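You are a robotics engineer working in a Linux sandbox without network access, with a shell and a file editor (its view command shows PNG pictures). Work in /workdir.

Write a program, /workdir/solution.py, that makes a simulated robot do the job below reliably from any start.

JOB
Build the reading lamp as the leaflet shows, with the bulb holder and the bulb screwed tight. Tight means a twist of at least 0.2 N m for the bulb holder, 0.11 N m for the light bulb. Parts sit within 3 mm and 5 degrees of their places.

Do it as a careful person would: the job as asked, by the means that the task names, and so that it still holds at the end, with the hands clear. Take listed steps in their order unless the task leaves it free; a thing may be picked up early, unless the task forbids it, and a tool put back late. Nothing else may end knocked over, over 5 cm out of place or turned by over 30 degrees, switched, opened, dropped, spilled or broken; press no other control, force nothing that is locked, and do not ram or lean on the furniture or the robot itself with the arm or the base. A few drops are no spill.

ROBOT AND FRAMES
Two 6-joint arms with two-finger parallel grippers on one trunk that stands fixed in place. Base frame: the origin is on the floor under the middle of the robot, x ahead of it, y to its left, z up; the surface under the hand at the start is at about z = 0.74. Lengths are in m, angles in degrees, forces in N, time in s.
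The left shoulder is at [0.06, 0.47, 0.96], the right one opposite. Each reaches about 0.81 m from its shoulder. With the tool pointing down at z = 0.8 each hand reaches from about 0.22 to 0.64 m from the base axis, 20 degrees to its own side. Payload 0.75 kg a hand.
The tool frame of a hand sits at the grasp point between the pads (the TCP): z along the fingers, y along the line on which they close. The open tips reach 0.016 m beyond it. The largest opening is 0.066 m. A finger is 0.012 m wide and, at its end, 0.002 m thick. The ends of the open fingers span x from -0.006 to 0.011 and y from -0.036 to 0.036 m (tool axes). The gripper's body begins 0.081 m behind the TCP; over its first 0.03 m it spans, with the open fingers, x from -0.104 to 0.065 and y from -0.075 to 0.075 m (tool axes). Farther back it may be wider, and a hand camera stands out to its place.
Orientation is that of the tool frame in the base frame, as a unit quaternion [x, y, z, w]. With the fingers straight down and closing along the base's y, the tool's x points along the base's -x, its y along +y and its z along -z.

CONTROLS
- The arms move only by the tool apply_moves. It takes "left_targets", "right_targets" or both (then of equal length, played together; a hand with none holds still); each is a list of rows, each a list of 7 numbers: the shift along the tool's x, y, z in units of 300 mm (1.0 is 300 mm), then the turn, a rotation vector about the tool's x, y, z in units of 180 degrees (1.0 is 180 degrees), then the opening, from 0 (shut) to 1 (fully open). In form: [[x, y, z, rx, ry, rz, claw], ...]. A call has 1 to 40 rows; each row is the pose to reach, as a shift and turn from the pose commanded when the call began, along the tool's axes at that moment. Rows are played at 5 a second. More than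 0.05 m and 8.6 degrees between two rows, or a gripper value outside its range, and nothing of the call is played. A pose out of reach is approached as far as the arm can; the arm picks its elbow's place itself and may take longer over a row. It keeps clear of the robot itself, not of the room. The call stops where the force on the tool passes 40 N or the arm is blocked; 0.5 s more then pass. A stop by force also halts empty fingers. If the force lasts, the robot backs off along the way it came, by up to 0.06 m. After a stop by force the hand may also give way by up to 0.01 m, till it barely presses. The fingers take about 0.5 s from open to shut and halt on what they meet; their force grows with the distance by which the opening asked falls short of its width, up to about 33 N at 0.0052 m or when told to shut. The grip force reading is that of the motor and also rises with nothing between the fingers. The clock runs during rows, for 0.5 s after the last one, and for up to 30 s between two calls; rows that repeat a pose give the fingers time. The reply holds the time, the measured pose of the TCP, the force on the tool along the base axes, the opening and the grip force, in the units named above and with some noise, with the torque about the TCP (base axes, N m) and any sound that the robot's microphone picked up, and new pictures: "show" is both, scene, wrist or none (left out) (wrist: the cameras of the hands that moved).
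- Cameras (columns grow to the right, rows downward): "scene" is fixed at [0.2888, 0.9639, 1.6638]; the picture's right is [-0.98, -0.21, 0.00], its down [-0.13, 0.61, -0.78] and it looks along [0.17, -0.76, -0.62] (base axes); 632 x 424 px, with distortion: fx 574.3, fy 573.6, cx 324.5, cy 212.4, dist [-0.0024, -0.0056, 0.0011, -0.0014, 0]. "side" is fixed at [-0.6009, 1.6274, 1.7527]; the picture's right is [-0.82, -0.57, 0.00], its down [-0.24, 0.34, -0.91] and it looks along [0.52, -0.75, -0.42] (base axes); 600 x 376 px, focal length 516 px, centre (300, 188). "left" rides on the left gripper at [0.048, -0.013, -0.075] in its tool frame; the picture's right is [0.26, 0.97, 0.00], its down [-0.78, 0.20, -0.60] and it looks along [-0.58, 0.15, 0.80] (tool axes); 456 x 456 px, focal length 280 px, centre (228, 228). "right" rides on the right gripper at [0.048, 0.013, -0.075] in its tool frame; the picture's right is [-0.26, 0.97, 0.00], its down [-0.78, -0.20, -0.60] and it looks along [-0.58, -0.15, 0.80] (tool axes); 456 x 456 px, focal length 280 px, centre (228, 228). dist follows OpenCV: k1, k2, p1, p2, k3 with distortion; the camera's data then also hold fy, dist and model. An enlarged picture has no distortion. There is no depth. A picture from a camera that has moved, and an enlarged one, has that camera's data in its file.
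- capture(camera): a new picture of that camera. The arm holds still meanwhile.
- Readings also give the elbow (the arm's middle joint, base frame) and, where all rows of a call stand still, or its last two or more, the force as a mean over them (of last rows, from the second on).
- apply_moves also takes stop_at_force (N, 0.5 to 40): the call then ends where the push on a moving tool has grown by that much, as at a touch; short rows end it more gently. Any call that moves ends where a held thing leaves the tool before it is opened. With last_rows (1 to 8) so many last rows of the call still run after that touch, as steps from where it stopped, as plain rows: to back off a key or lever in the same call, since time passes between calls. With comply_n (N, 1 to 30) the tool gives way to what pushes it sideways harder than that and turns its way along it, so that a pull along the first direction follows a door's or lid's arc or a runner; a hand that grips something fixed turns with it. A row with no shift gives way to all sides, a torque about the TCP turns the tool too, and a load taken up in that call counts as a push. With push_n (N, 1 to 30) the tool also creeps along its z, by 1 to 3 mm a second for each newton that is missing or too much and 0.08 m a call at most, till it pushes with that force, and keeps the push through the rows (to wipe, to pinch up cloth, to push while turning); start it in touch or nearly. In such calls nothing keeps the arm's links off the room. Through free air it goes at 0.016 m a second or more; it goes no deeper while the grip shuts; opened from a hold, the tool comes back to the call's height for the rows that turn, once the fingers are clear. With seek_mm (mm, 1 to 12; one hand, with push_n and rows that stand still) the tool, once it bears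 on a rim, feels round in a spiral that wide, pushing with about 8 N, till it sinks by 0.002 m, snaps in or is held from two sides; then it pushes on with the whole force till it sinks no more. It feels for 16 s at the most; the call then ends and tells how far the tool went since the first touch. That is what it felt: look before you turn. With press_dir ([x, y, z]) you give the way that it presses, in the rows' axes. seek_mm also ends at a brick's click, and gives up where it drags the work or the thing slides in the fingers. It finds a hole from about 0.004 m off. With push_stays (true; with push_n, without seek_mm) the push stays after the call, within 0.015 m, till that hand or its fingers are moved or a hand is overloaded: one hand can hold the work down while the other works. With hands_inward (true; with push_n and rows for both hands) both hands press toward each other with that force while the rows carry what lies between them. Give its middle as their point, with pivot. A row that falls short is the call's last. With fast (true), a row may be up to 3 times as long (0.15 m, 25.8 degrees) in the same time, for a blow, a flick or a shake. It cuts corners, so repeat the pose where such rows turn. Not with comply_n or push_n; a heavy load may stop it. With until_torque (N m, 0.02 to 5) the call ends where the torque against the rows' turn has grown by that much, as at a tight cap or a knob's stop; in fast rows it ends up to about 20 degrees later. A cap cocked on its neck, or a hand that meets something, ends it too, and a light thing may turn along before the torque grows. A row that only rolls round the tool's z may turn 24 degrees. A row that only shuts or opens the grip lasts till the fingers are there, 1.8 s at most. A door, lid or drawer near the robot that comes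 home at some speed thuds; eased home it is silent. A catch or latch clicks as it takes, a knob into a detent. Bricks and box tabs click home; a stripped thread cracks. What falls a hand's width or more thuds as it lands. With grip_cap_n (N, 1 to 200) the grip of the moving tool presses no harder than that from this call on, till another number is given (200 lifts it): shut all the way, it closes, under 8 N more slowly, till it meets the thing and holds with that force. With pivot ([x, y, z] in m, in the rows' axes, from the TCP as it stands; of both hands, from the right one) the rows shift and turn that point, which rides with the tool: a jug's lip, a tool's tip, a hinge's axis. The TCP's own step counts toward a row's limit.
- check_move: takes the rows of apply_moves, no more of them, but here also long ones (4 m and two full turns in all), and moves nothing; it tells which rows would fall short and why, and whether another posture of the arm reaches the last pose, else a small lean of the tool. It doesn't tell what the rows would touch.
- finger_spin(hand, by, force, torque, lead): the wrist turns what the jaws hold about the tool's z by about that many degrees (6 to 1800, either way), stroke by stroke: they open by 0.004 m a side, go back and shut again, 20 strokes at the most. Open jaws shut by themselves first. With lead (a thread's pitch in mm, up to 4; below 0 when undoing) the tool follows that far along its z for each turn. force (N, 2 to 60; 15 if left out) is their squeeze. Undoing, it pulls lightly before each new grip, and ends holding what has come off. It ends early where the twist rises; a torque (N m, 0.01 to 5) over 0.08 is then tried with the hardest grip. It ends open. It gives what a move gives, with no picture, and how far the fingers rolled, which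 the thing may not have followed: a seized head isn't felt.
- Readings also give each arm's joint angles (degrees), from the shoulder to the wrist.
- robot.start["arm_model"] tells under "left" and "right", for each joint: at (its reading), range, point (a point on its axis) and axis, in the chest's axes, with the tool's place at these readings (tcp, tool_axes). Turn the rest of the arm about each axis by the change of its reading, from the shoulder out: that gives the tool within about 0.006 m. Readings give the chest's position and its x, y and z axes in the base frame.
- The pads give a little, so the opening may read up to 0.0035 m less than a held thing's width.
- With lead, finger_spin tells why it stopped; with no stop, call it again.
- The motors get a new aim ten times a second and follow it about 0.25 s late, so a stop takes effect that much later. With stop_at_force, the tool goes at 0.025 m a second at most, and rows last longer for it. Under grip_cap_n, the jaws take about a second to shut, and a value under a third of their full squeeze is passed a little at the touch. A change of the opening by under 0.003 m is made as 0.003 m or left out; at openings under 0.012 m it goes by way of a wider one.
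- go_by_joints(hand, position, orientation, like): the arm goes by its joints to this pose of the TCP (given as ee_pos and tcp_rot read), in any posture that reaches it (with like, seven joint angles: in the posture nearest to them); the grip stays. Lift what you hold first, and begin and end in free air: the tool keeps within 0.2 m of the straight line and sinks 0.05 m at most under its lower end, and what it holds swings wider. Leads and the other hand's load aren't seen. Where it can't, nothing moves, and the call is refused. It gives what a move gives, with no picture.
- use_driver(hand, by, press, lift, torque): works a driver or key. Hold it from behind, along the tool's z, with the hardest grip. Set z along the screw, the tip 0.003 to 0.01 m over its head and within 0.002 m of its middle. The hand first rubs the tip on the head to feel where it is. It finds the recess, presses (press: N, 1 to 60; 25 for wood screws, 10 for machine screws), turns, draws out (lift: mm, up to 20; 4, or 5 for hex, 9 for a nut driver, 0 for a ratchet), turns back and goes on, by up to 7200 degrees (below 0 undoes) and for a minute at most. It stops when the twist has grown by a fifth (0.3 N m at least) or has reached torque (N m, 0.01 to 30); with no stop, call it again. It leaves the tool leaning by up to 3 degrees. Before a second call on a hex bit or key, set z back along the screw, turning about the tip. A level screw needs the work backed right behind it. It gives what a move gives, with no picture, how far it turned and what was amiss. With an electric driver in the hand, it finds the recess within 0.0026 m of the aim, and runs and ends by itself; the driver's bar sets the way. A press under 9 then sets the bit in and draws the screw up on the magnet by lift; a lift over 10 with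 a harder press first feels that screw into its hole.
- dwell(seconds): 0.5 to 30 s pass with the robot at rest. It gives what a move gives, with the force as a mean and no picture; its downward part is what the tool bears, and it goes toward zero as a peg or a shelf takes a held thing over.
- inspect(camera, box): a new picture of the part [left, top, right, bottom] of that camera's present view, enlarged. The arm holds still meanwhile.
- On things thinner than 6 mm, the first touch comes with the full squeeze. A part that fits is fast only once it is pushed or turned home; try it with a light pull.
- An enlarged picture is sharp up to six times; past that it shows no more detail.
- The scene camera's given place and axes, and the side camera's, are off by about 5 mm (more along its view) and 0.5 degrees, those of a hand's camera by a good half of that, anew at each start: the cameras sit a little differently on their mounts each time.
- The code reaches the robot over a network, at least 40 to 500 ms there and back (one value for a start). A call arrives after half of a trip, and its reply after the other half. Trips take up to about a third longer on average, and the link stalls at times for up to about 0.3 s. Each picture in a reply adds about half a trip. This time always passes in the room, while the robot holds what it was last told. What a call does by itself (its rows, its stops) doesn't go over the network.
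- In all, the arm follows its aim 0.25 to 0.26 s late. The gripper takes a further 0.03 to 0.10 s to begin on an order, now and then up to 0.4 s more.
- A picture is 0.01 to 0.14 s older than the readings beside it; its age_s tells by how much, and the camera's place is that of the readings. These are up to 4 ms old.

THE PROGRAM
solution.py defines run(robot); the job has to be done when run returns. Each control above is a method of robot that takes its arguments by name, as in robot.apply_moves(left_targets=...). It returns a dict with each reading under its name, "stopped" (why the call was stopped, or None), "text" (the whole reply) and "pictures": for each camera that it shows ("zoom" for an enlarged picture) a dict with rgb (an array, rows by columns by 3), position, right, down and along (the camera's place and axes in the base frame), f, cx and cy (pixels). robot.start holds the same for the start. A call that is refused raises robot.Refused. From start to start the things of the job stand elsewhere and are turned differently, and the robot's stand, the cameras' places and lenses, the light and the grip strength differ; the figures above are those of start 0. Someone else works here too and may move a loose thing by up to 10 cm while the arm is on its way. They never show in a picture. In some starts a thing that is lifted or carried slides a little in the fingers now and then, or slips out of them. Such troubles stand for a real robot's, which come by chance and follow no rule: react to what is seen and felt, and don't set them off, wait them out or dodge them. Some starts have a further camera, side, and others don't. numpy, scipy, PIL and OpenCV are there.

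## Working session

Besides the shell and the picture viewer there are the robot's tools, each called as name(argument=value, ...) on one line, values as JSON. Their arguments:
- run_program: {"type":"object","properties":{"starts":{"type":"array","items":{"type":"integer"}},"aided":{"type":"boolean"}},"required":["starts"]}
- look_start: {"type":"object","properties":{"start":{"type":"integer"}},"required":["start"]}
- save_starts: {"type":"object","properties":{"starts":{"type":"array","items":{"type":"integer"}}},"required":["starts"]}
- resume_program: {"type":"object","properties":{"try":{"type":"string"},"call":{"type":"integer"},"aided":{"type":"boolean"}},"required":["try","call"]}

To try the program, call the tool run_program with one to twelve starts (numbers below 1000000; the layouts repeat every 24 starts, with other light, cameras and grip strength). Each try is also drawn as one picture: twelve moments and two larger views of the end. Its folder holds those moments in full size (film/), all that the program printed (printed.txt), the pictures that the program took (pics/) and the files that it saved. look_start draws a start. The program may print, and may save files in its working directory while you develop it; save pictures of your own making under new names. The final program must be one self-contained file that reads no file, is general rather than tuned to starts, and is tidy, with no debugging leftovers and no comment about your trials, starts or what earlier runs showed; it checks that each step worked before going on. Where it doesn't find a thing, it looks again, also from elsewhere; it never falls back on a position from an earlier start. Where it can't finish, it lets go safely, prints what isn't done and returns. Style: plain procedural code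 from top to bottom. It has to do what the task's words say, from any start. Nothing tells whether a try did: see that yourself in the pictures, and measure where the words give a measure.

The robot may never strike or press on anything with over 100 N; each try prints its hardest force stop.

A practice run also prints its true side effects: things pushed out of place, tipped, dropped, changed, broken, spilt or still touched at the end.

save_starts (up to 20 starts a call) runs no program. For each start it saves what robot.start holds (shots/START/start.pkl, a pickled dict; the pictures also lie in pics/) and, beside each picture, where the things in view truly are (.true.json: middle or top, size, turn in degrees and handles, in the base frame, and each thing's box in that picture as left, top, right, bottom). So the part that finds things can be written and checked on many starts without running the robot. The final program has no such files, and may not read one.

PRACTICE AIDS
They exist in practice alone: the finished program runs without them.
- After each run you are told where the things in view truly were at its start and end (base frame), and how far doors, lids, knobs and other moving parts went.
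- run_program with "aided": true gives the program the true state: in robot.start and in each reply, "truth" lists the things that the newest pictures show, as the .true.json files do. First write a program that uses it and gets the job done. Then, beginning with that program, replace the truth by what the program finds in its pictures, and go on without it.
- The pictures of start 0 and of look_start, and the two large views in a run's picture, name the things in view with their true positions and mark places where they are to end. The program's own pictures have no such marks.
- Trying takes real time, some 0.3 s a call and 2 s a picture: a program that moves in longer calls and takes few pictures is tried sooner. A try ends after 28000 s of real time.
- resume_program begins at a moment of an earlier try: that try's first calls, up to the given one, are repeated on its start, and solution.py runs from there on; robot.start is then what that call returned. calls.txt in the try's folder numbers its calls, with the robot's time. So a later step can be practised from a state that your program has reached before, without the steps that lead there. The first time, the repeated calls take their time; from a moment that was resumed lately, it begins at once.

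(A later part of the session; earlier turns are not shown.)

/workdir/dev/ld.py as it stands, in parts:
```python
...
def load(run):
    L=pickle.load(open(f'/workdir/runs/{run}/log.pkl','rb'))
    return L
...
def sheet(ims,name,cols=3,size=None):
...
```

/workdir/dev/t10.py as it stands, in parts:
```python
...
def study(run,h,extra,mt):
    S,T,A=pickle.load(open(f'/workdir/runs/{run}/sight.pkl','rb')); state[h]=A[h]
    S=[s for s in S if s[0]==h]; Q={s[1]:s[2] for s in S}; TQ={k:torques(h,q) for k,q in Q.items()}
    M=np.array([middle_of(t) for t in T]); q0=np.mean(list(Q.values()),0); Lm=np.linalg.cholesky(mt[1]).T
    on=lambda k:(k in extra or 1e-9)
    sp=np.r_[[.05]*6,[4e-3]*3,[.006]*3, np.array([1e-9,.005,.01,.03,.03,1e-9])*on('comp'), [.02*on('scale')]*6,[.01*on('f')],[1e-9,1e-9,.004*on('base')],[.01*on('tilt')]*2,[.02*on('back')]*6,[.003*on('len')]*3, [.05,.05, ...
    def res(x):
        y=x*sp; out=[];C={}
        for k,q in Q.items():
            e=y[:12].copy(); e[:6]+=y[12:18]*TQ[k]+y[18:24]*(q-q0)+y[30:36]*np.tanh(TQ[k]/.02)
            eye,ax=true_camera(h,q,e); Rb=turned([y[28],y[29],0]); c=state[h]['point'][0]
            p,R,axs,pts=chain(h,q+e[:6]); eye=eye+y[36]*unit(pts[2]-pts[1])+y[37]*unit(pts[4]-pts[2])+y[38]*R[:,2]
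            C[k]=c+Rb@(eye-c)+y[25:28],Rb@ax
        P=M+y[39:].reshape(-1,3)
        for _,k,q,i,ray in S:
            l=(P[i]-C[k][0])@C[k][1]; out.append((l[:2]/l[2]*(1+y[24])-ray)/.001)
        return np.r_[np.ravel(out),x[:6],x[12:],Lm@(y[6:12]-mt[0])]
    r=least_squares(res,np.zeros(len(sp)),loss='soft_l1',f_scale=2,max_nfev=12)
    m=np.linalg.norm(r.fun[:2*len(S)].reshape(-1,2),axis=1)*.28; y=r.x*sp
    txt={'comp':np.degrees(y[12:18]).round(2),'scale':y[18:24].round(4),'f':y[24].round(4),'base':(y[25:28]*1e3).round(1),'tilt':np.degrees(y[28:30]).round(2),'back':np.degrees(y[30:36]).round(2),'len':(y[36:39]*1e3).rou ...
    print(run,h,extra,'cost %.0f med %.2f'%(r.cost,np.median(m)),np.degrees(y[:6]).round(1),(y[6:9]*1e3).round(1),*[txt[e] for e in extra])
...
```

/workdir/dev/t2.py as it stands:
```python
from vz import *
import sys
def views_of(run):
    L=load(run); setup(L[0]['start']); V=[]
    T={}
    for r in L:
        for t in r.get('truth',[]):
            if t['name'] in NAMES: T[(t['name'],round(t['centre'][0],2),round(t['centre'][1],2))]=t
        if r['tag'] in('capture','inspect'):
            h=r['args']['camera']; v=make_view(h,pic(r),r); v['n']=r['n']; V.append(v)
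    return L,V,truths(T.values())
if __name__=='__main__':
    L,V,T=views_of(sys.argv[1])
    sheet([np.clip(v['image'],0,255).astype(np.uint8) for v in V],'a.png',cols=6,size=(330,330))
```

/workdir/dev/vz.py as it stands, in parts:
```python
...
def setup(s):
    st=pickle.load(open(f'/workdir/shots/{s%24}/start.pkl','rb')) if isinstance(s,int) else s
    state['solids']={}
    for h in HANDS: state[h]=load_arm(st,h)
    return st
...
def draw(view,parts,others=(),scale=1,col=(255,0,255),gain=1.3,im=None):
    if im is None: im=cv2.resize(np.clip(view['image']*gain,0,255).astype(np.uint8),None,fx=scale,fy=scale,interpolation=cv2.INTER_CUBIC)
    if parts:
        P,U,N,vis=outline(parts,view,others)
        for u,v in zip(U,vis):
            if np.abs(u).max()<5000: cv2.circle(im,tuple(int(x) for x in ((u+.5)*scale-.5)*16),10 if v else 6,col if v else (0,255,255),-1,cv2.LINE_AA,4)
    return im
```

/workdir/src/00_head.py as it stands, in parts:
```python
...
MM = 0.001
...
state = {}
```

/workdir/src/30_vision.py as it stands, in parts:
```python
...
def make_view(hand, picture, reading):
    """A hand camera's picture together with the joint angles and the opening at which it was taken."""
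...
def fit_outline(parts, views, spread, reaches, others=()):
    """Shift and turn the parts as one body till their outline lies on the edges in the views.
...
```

```bash
cd /workdir/dev; python3 - <<'E'
s=open('t10.py').read()
s=s.replace("    r=least_squares(res,np.zeros(len(sp)),loss='soft_l1',f_scale=2,max_nfev=12)\n","""    x=np.zeros(len(sp))
    for soft in (1000,20,5,3,3,3):
        f=res(x); J=np.stack([(res(x+1e-4*e)-f)/1e-4 for e in np.eye(len(x))],1); w=np.ones(len(f)); w[:2*len(S)]=np.repeat(1/(1+(f[:2*len(S)].reshape(-1,2)**2).sum(1)/soft**2),2)
        x=x-np.linalg.solve((J.T*w)@J,(J.T*w)@f)
    class r: pass
    r.x=x; r.fun=f=res(x); r.cost=(9*np.log1p((f[:2*len(S)].reshape(-1,2)**2).sum(1)/9)).sum()+(f[2*len(S):]**2).sum()
""")
open('t10.py','w').write(s)
E
python3 t10.py 012_start0 012_start5 > o1.txt & python3 t10.py 012_start8 012_start1; wait; cat o1.txt
```

```text
012_start8 left [ 0.9  0.2  0.5  0.8 -1.  -2.8] [0.3489 0.4682 0.3412 3.7743 4.4941 2.887 ]
012_start8 left [] cost 64 med 0.30 [-1.  -0.  -0.3  4.2 -0.2  2.6] [1.2 0.4 0.6]
012_start8 left ['comp'] cost 60 med 0.28 [-1.   0.  -0.3  4.2 -0.1  2.4] [1.3 0.3 0.7] [ 0.    0.02  0.01 -0.22 -0.19 -0.  ]
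012_start8 left ['scale'] cost 58 med 0.29 [-1.   0.3 -0.4  4.2 -0.3  2.5] [1.3 0.3 0.7] [-0.0074 -0.0053 -0.0049  0.0003 -0.0019  0.0002]
012_start8 left ['base'] cost 63 med 0.28 [-1.   0.2 -0.3  4.2 -0.2  2.6] [1.2 0.4 0.6] [0.  0.  1.4]
012_start8 left ['tilt'] cost 56 med 0.27 [-1.1  0.6 -0.4  4.2 -0.2  2.3] [1.2 0.3 0.6] [-0.62 -0.19]
012_start8 left ['back'] cost 58 med 0.27 [-1.   0.1 -0.4  4.2 -0.2  2.8] [1.2 0.5 0.6] [ 0.    0.01 -0.06 -0.    0.13 -0.26]
012_start8 left ['len'] cost 57 med 0.26 [-1.   0.2 -0.3  4.2 -0.2  2.4] [1.3 0.2 0.7] [-2.1 -2.3 -0.5]

012_start8 right [ 5.5  4.2 -7.5 -0.8  0.6  0.9] [0.3869 0.5004 0.3781 3.8346 4.5494 2.9743]
012_start8 right [] cost 204 med 0.35 [-0.5 -0.4  0.2  2.3  3.   0.8] [ 5.1  4.8 -6.8]
012_start8 right ['comp'] cost 180 med 0.34 [-0.5  0.3  0.8  2.3  3.1  0.9] [ 5.2  4.7 -7.2] [ 0.   -0.07 -0.32 -0.4   0.07  0.  ]
012_start8 right ['scale'] cost 170 med 0.32 [-0.5 -0.5 -0.3  2.3  3.5  1. ] [ 5.3  4.6 -7.4] [ 0.0089  0.012   0.0125 -0.0009  0.0053  0.0003]
012_start8 right ['base'] cost 195 med 0.32 [-0.5 -1.   0.3  2.3  3.1  0.7] [ 5.2  4.8 -6.8] [ 0.   0.  -4.5]
012_start8 right ['tilt'] cost 191 med 0.34 [-0.5 -1.6  0.5  2.3  3.   0.8] [ 5.2  4.7 -7. ] [-0.18  0.82]
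012_start8 right ['back'] cost 194 med 0.40 [-0.5 -0.4  0.2  2.3  3.1  0.9] [ 5.2  4.7 -6.9] [ 0.   -0.07  0.03  0.09 -0.05  0.58]
012_start8 right ['len'] cost 175 med 0.29 [-0.5 -0.9  0.4  2.3  3.   0.8] [ 5.3  4.7 -7.3] [3.9 4.6 2.8]

012_start1 left [-2.2  1.8  6.4 -2.3  0.2  3.5] [0.3141 0.4343 0.3046 3.6911 4.3984 2.7574]
012_start1 left [] cost 49 med 0.21 [-0.  -0.  -0.  -0.1  0.4 -0.1] [-2.4  2.3  6.1]
012_start1 left ['comp'] cost 45 med 0.24 [-0.   0.  -0.3 -0.1  0.4 -0.1] [-2.3  2.2  6.2] [ 0.    0.01  0.09 -0.13 -0.26 -0.  ]
012_start1 left ['scale'] cost 41 med 0.21 [-0.   0.5 -0.1 -0.1  0.  -0. ] [-2.2  2.2  6.3] [-0.013  -0.0132 -0.0095  0.0012 -0.0033 -0.0004]
012_start1 left ['base'] cost 49 med 0.22 [-0.  -0.  -0.  -0.1  0.4 -0.1] [-2.4  2.3  6.1] [ 0.  -0.   0.2]
012_start1 left ['tilt'] cost 47 med 0.24 [-0.1  0.2 -0.1 -0.1  0.3 -0.1] [-2.4  2.2  6.1] [-0.33 -0.02]
012_start1 left ['back'] cost 48 med 0.23 [-0.  -0.  -0.  -0.1  0.4 -0. ] [-2.4  2.3  6.1] [ 0.   -0.   -0.    0.01  0.02  0.06]
012_start1 left ['len'] cost 44 med 0.23 [-0.  -0.  -0.  -0.1  0.3 -0.1] [-2.3  2.2  6.2] [-0.4 -0.7  1.2]

012_start1 right [-2.  -0.4  0.5 -1.7 -0.1  7.1] [0.3418 0.4538 0.3164 3.7578 4.4574 2.7372]
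012_start1 right [] cost 112 med 0.30 [ 0.4 -0.6  0.4 -1.6  0.2 -1.2] [-2.2  0.4  0.3]
012_start1 right ['comp'] cost 100 med 0.31 [ 0.4 -0.8  0.8 -1.6  0.2 -1.2] [-2.3  0.4  0.4] [ 0.    0.04 -0.11 -0.09  0.27  0.  ]
012_start1 right ['scale'] cost 93 med 0.31 [ 0.4 -0.6  0.4 -1.5  0.1 -1.4] [-2.4  0.5  0.5] [-0.0016 -0.0009 -0.0028  0.0005 -0.0036  0.0004]
012_start1 right ['base'] cost 104 med 0.32 [ 0.4 -0.1  0.3 -1.6  0.1 -1.1] [-2.3  0.4  0.4] [0.  0.  3.8]
012_start1 right ['tilt'] cost 94 med 0.32 [ 0.4  0.2  0.2 -1.5  0.1 -1.1] [-2.3  0.4  0.5] [-0.31 -0.7 ]
012_start1 right ['back'] cost 103 med 0.32 [ 0.4 -0.5  0.3 -1.6  0.1 -1.1] [-2.2  0.4  0.4] [ 0.   -0.08  0.05 -0.12 -0.02  0.25]
012_start1 right ['len'] cost 103 med 0.33 [ 0.4 -0.4  0.3 -1.6  0.1 -1.2] [-2.3  0.4  0.5] [-1.1 -2.1 -0.8]

012_start0 left [ 2.7 -1.3 -4.1  0.2  0.3 -1.9] [0.375  0.4897 0.363  3.816  4.5301 2.9274]
012_start0 left [] cost 55 med 0.26 [-0.2  0.5 -0.7  1.7 -1.2  1.1] [ 2.7 -1.1 -4.1]
012_start0 left ['comp'] cost 50 med 0.25 [-0.2  0.4 -1.1  1.7 -1.1  0.9] [ 2.7 -1.2 -4.1] [0.   0.   0.12 0.44 0.1  0.  ]
012_start0 left ['scale'] cost 48 med 0.26 [-0.2  0.5 -0.4  1.7 -1.2  0.9] [ 2.8 -1.2 -4.1] [-0.0018 -0.0042 -0.0055 -0.0038 -0.0025  0.0006]
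012_start0 left ['base'] cost 53 med 0.30 [-0.2  0.3 -0.7  1.7 -1.1  1.1] [ 2.7 -1.2 -4.1] [-0.   0.  -2.1]
012_start0 left ['tilt'] cost 46 med 0.24 [-0.3 -0.3 -0.5  1.7 -1.2  0.9] [ 2.7 -1.2 -4.2] [-0.13  0.7 ]
012_start0 left ['back'] cost 48 med 0.26 [-0.2  0.4 -0.5  1.7 -1.1  1. ] [ 2.7 -1.2 -4.2] [ 0.    0.06 -0.08  0.06 -0.12  0.21]
012_start0 left ['len'] cost 54 med 0.27 [-0.2  0.4 -0.7  1.7 -1.2  1.1] [ 2.6 -1.1 -4.2] [0.8 1.1 0.1]

012_start0 right [ 2.   2.4  0.7 -0.5  0.7  1.1] [0.3453 0.4656 0.3393 3.7571 4.4894 2.9123]
012_start0 right [] cost 146 med 0.42 [-0.  -0.3  0.1  0.3  1.9  2.9] [1.8 3.1 1.2]
012_start0 right ['comp'] cost 141 med 0.39 [-0.  -0.1 -0.   0.3  2.   2.9] [1.9 3.1 1.1] [ 0.   -0.02  0.    0.05 -0.16  0.  ]
012_start0 right ['scale'] cost 136 med 0.39 [-0.  -0.6  0.1  0.3  2.2  3. ] [1.9 3.  1. ] [ 0.0073  0.0084  0.0052 -0.003   0.0022  0.0004]
012_start0 right ['base'] cost 144 med 0.40 [-0.  -0.5  0.1  0.3  2.   2.8] [1.9 3.1 1.2] [ 0.   0.  -1.4]
012_start0 right ['tilt'] cost 140 med 0.38 [-0.1 -0.8  0.2  0.3  1.9  2.8] [1.9 3.1 1.1] [0.09 0.42]
012_start0 right ['back'] cost 140 med 0.41 [-0.  -0.2  0.   0.3  2.   2.9] [1.9 3.1 1.1] [ 0.   -0.03  0.01  0.02 -0.07 -0.13]
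012_start0 right ['len'] cost 140 med 0.39 [-0.  -0.5  0.1  0.3  1.9  2.9] [1.9 3.1 1. ] [1.2 1.7 0.9]

012_start5 left [ 3.2 -4.4 -4.9 -0.5  0.7  4.7] [0.3855 0.4933 0.3877 3.8773 4.5567 2.9568]
012_start5 left [] cost 44 med 0.21 [ 0.  -0.3  0.2  0.6 -1.5  2. ] [ 3.2 -4.3 -4.9]
012_start5 left ['comp'] cost 38 med 0.22 [ 0.  -0.6  0.2  0.6 -1.4  2. ] [ 3.2 -4.3 -4.9] [0.   0.03 0.04 0.55 0.2  0.  ]
012_start5 left ['scale'] cost 38 med 0.21 [ 0.  -0.4  0.2  0.6 -1.3  2.1] [ 3.2 -4.3 -4.9] [ 0.0025  0.0046  0.0017 -0.0032 -0.0002 -0.0002]
012_start5 left ['base'] cost 43 med 0.21 [ 0.  -0.2  0.2  0.6 -1.5  2. ] [ 3.2 -4.3 -4.9] [-0.   0.   0.9]
012_start5 left ['tilt'] cost 43 med 0.19 [-0.  -0.4  0.2  0.6 -1.5  2. ] [ 3.2 -4.4 -4.9] [-0.08  0.12]
012_start5 left ['back'] cost 43 med 0.17 [ 0.  -0.2  0.1  0.6 -1.5  2.1] [ 3.2 -4.3 -4.9] [ 0.   -0.03  0.02  0.01  0.05  0.35]
012_start5 left ['len'] cost 42 med 0.20 [ 0.  -0.2  0.1  0.6 -1.5  2. ] [ 3.2 -4.3 -4.9] [ 0.1 -0.3 -0.8]

012_start5 right [-2.8 -2.3  3.7  2.4 -0.9 -1.2] [0.3232 0.4365 0.305  3.7188 4.4015 2.6738]
012_start5 right [] cost 116 med 0.35 [-1.1 -0.5  0.3  4.6  1.1  0.7] [-2.5 -2.9  3.3]
012_start5 right ['comp'] cost 96 med 0.27 [-1.1 -0.8  0.7  4.6  1.2  0.7] [-2.5 -2.8  3.5] [ 0.    0.07 -0.08  0.39  0.22  0.  ]
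012_start5 right ['scale'] cost 91 med 0.26 [-1.1 -0.7  0.8  4.6  1.2  0.7] [-2.6 -2.8  3.6] [ 0.0031  0.0061 -0.0029 -0.0032 -0.0027  0.0004]
012_start5 right ['base'] cost 98 med 0.28 [-1.1  0.3  0.2  4.6  1.   0.8] [-2.5 -2.9  3.4] [ 0.  -0.   5.1]
012_start5 right ['tilt'] cost 98 med 0.27 [-1.2  0.7 -0.   4.6  1.1  0.8] [-2.5 -2.8  3.5] [ 0.56 -0.67]
012_start5 right ['back'] cost 109 med 0.37 [-1.1 -0.4  0.3  4.6  1.1  0.9] [-2.4 -2.9  3.3] [ 0.   -0.06  0.05 -0.09 -0.12 -0.02]
012_start5 right ['len'] cost 95 med 0.29 [-1.1 -0.   0.1  4.6  1.1  0.7] [-2.5 -2.8  3.7] [-2.6 -3.4 -1.8]
```

```bash
cd /workdir/dev; cat > t11.py <<'E'
from t2 import *
L=load('007_start1'); setup(1)
E,parts=pickle.load(open('/workdir/runs/012_start1/cal.pkl','rb'))
state['left']['errors']=np.r_[np.radians([0,0,0,-.1,.4,-.1]),np.array([-2.3,2.2,6.1,-2,0,3])*MM]
state['right']['errors']=np.r_[np.radians([.5,-.6,.4,-1.6,.2,-1.]),np.array([-2.2,.2,.4,-1.7,0,5])*MM]
def V(i): return make_view('left' if i<37 else 'right',pic(L[i]),L[i])
def P(kind): return [p for p in parts if p['kind']==kind][0]
def gam(v,g=.6): return np.clip((v['image']/255.)**g*270,0,255).astype(np.uint8)
if __name__=='__main__':
    kind=sys.argv[1]; idx=[int(a) for a in sys.argv[2].split(',')]; ims=[]
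    for i in idx:
        v=V(i); p=P(kind); (q,),sh=fit_outline([p],[v],[.004,.004,.001,1e-5,1e-5,.02 if kind=='foot' else 1e-5],(5*MM,3*MM,2*MM,MM))
        print(i,v['image'].shape,v['f'],((q['p']-p['p'])*1000).round(1),sh,(v['eye']-q['p']).round(3))
        im=gam(v); ims.append(im.copy()); ims.append(draw(v,[q],im=im))
    sheet(ims[::2]+ims[1::2],'a.png',cols=len(idx),size=(640,640))
E
python3 t11.py foot 48,71,76; cp a.png b.png; python3 t11.py shade 42,51,66
```

```text
48 (456, 456, 3) 931.2 [-1.3  0.7  0.7] 0.33876556158065796 [-0.087 -0.476  0.201]
71 (456, 456, 3) 470.8 [-1.1  0.4  1.5] 0.48130059242248535 [-0.169 -0.137  0.186]
76 (456, 456, 3) 512.4 [-0.1  0.9 -0.3] 0.45767322182655334 [-0.101 -0.07   0.329]
42 (456, 456, 3) 952.1 [-0.7  1.4  0.5] 0.3452228307723999 [-0.354  0.012  0.167]
51 (456, 456, 3) 817.8 [-3.2 -0.1  1.2] 0.5455746054649353 [-0.189 -0.216  0.195]
66 (456, 456, 3) 724.9 [ 0.2  0.8 -2.5] 0.36031803488731384 [-0.15   0.016  0.282]
```

View /workdir/dev/b.png

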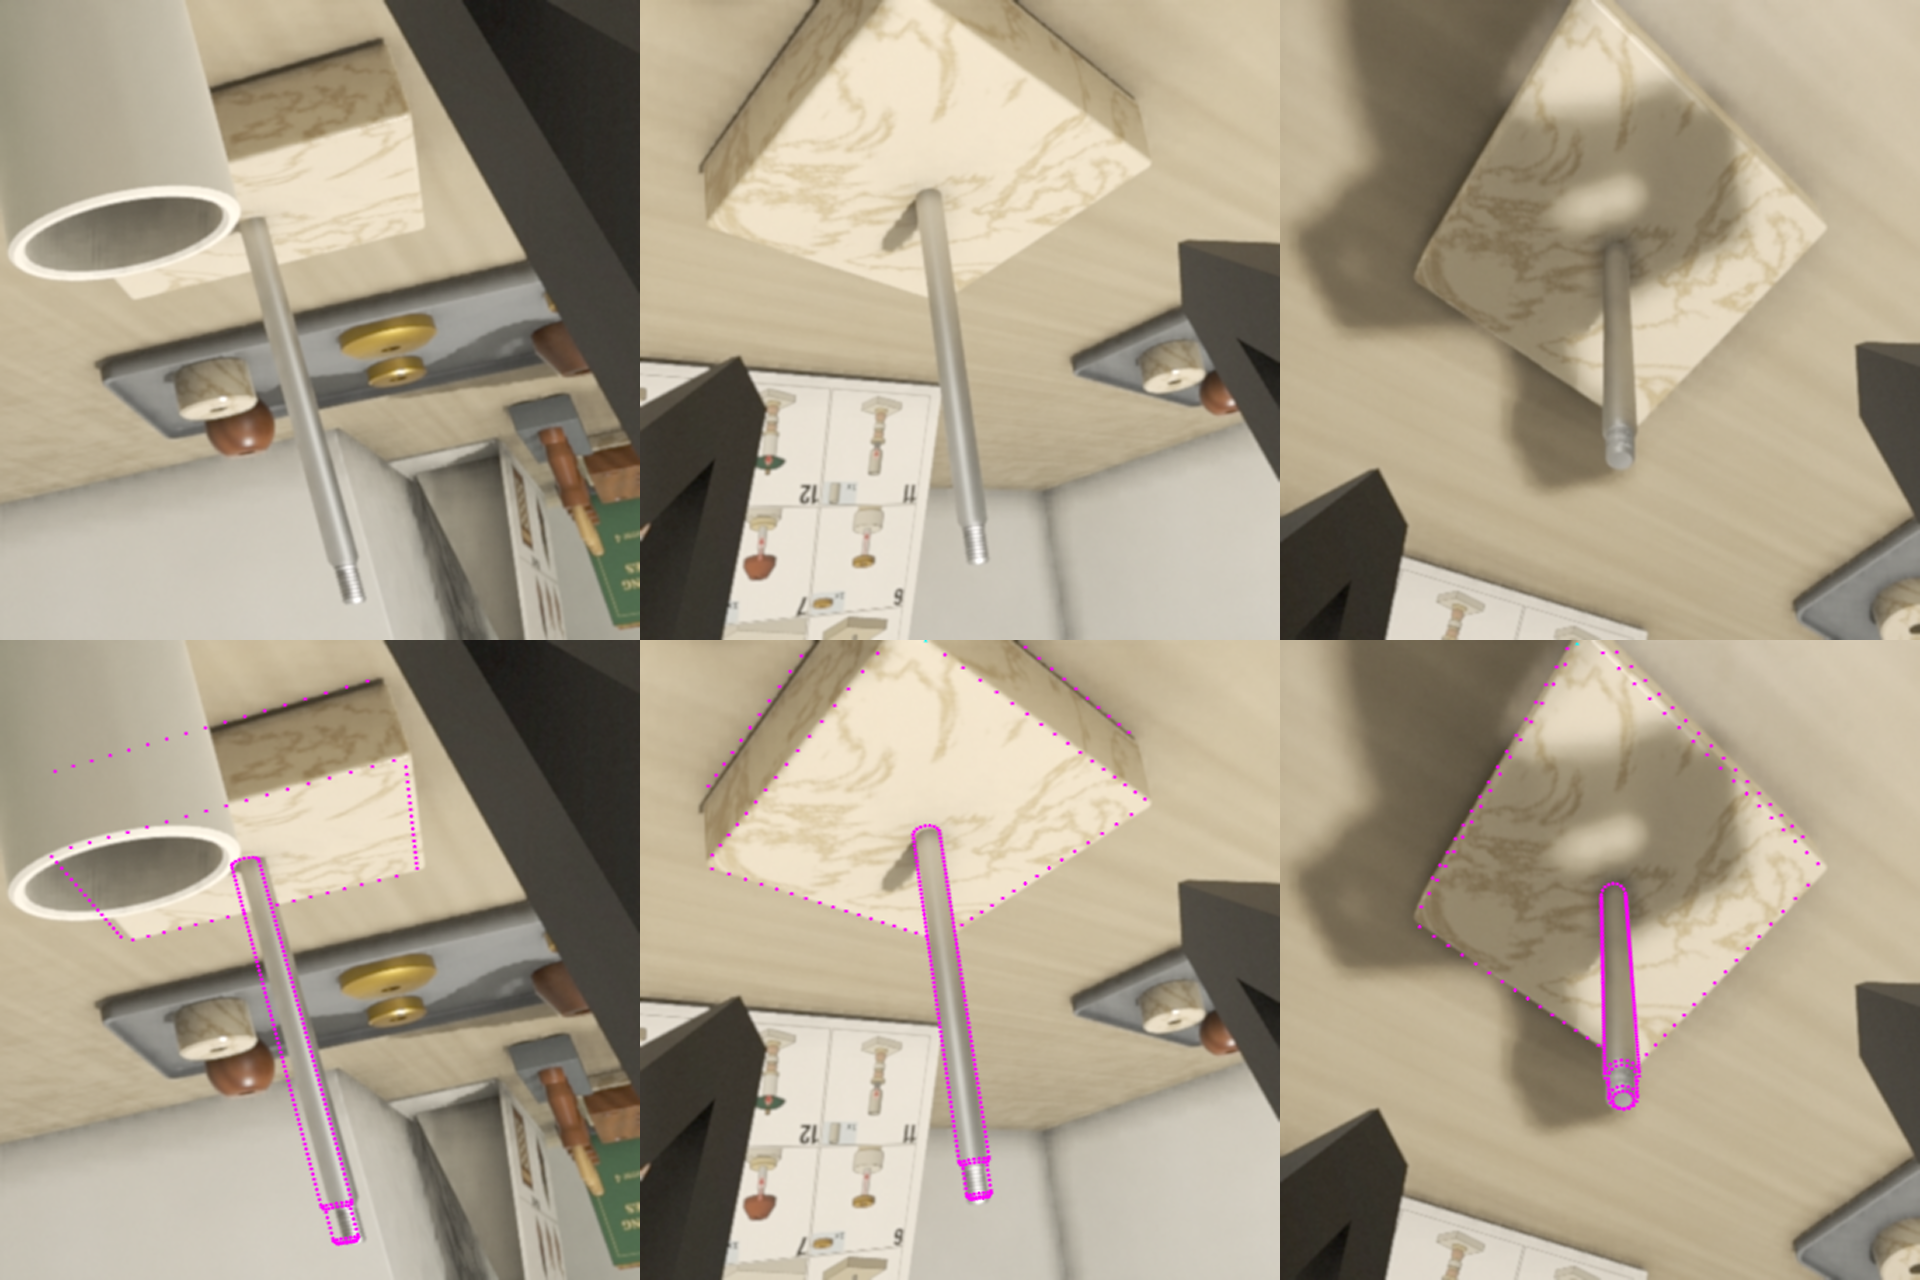

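View /workdir/dev/a.png

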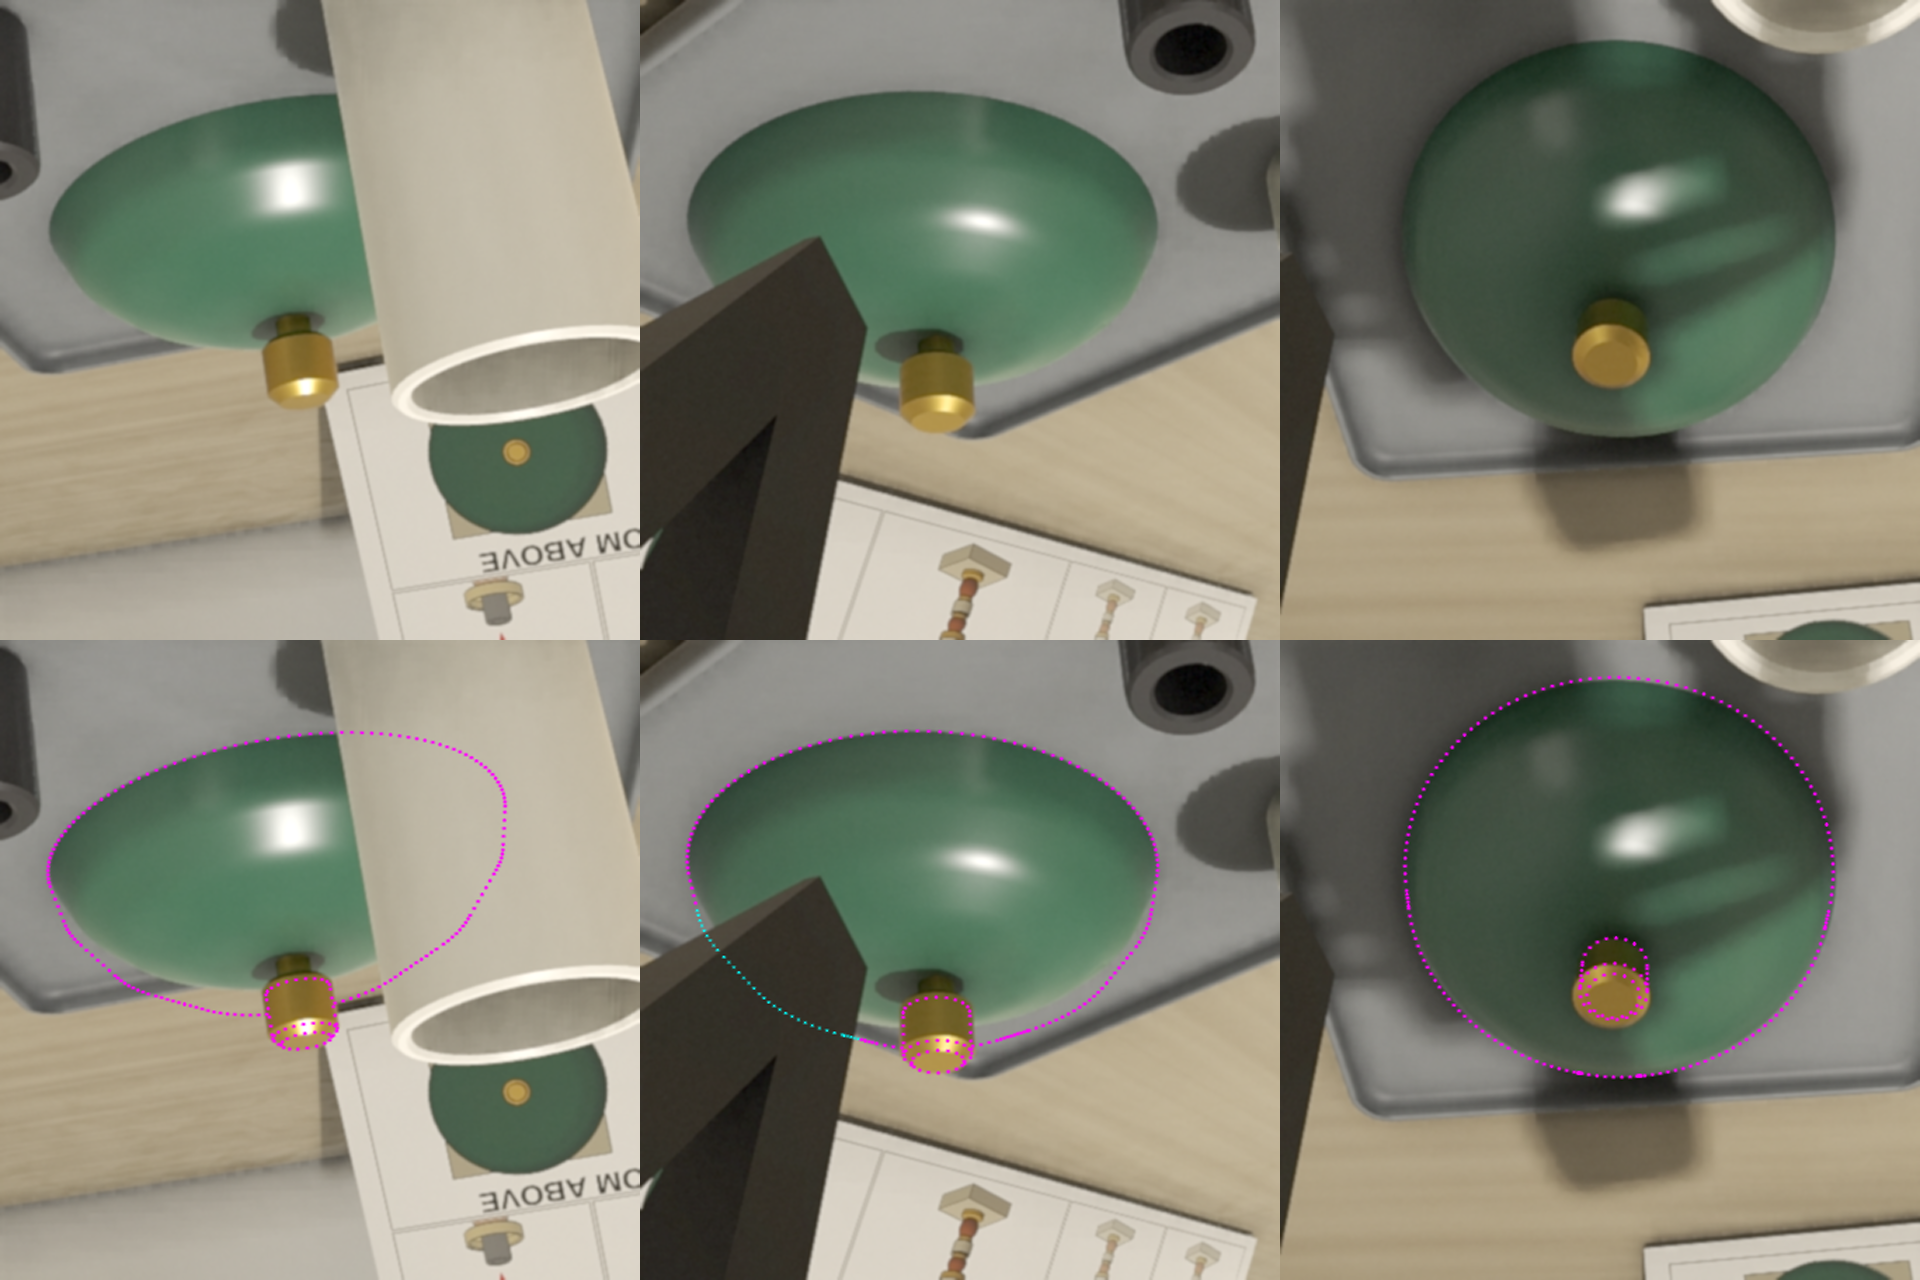

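```bash
cd /workdir/dev; python3 t11.py dish 40,49,57; cp a.png b.png; python3 t11.py bulb 44,53,61; cp a.png c.png;  python3 t11.py holder 43,52,60,67
```

```text
40 (456, 456, 3) 1037.2 [-0.8  1.5  0.5] 0.7386133074760437 [-0.159 -0.03   0.167]
49 (456, 456, 3) 1483.5 [-1.2 -0.7  0.3] 0.3058050572872162 [ 0.004 -0.257  0.195]
57 (456, 456, 3) 1315.2 [-1.4  1.2  2. ] 0.6583277583122253 [-0.057 -0.028  0.279]
44 (456, 456, 3) 1139.1 [-1.   1.5  0. ] 0.489655464887619 [-0.173  0.07   0.163]
53 (456, 456, 3) 1045.7 [-3.5 -1.8  1.8] 0.3481445014476776 [-0.007 -0.157  0.19 ]
61 (456, 456, 3) 1275.8 [-1.2  1.1  0.4] 0.624430239200592 [-0.071  0.072  0.276]
43 (456, 456, 3) 1678.7 [-0.9  1.6 -0.3] 0.6042536497116089 [-0.239  0.067  0.167]
52 (456, 456, 3) 1678.7 [-3.9 -0.   1.3] 0.7437198162078857 [-0.073 -0.161  0.195]
60 (456, 456, 3) 1678.7 [-1.2  1.   0. ] 0.7043406367301941 [-0.136  0.069  0.281]
67 (456, 456, 3) 1678.7 [-1.1  0.7  0.9] 0.5957667827606201 [-0.033  0.071  0.278]
```

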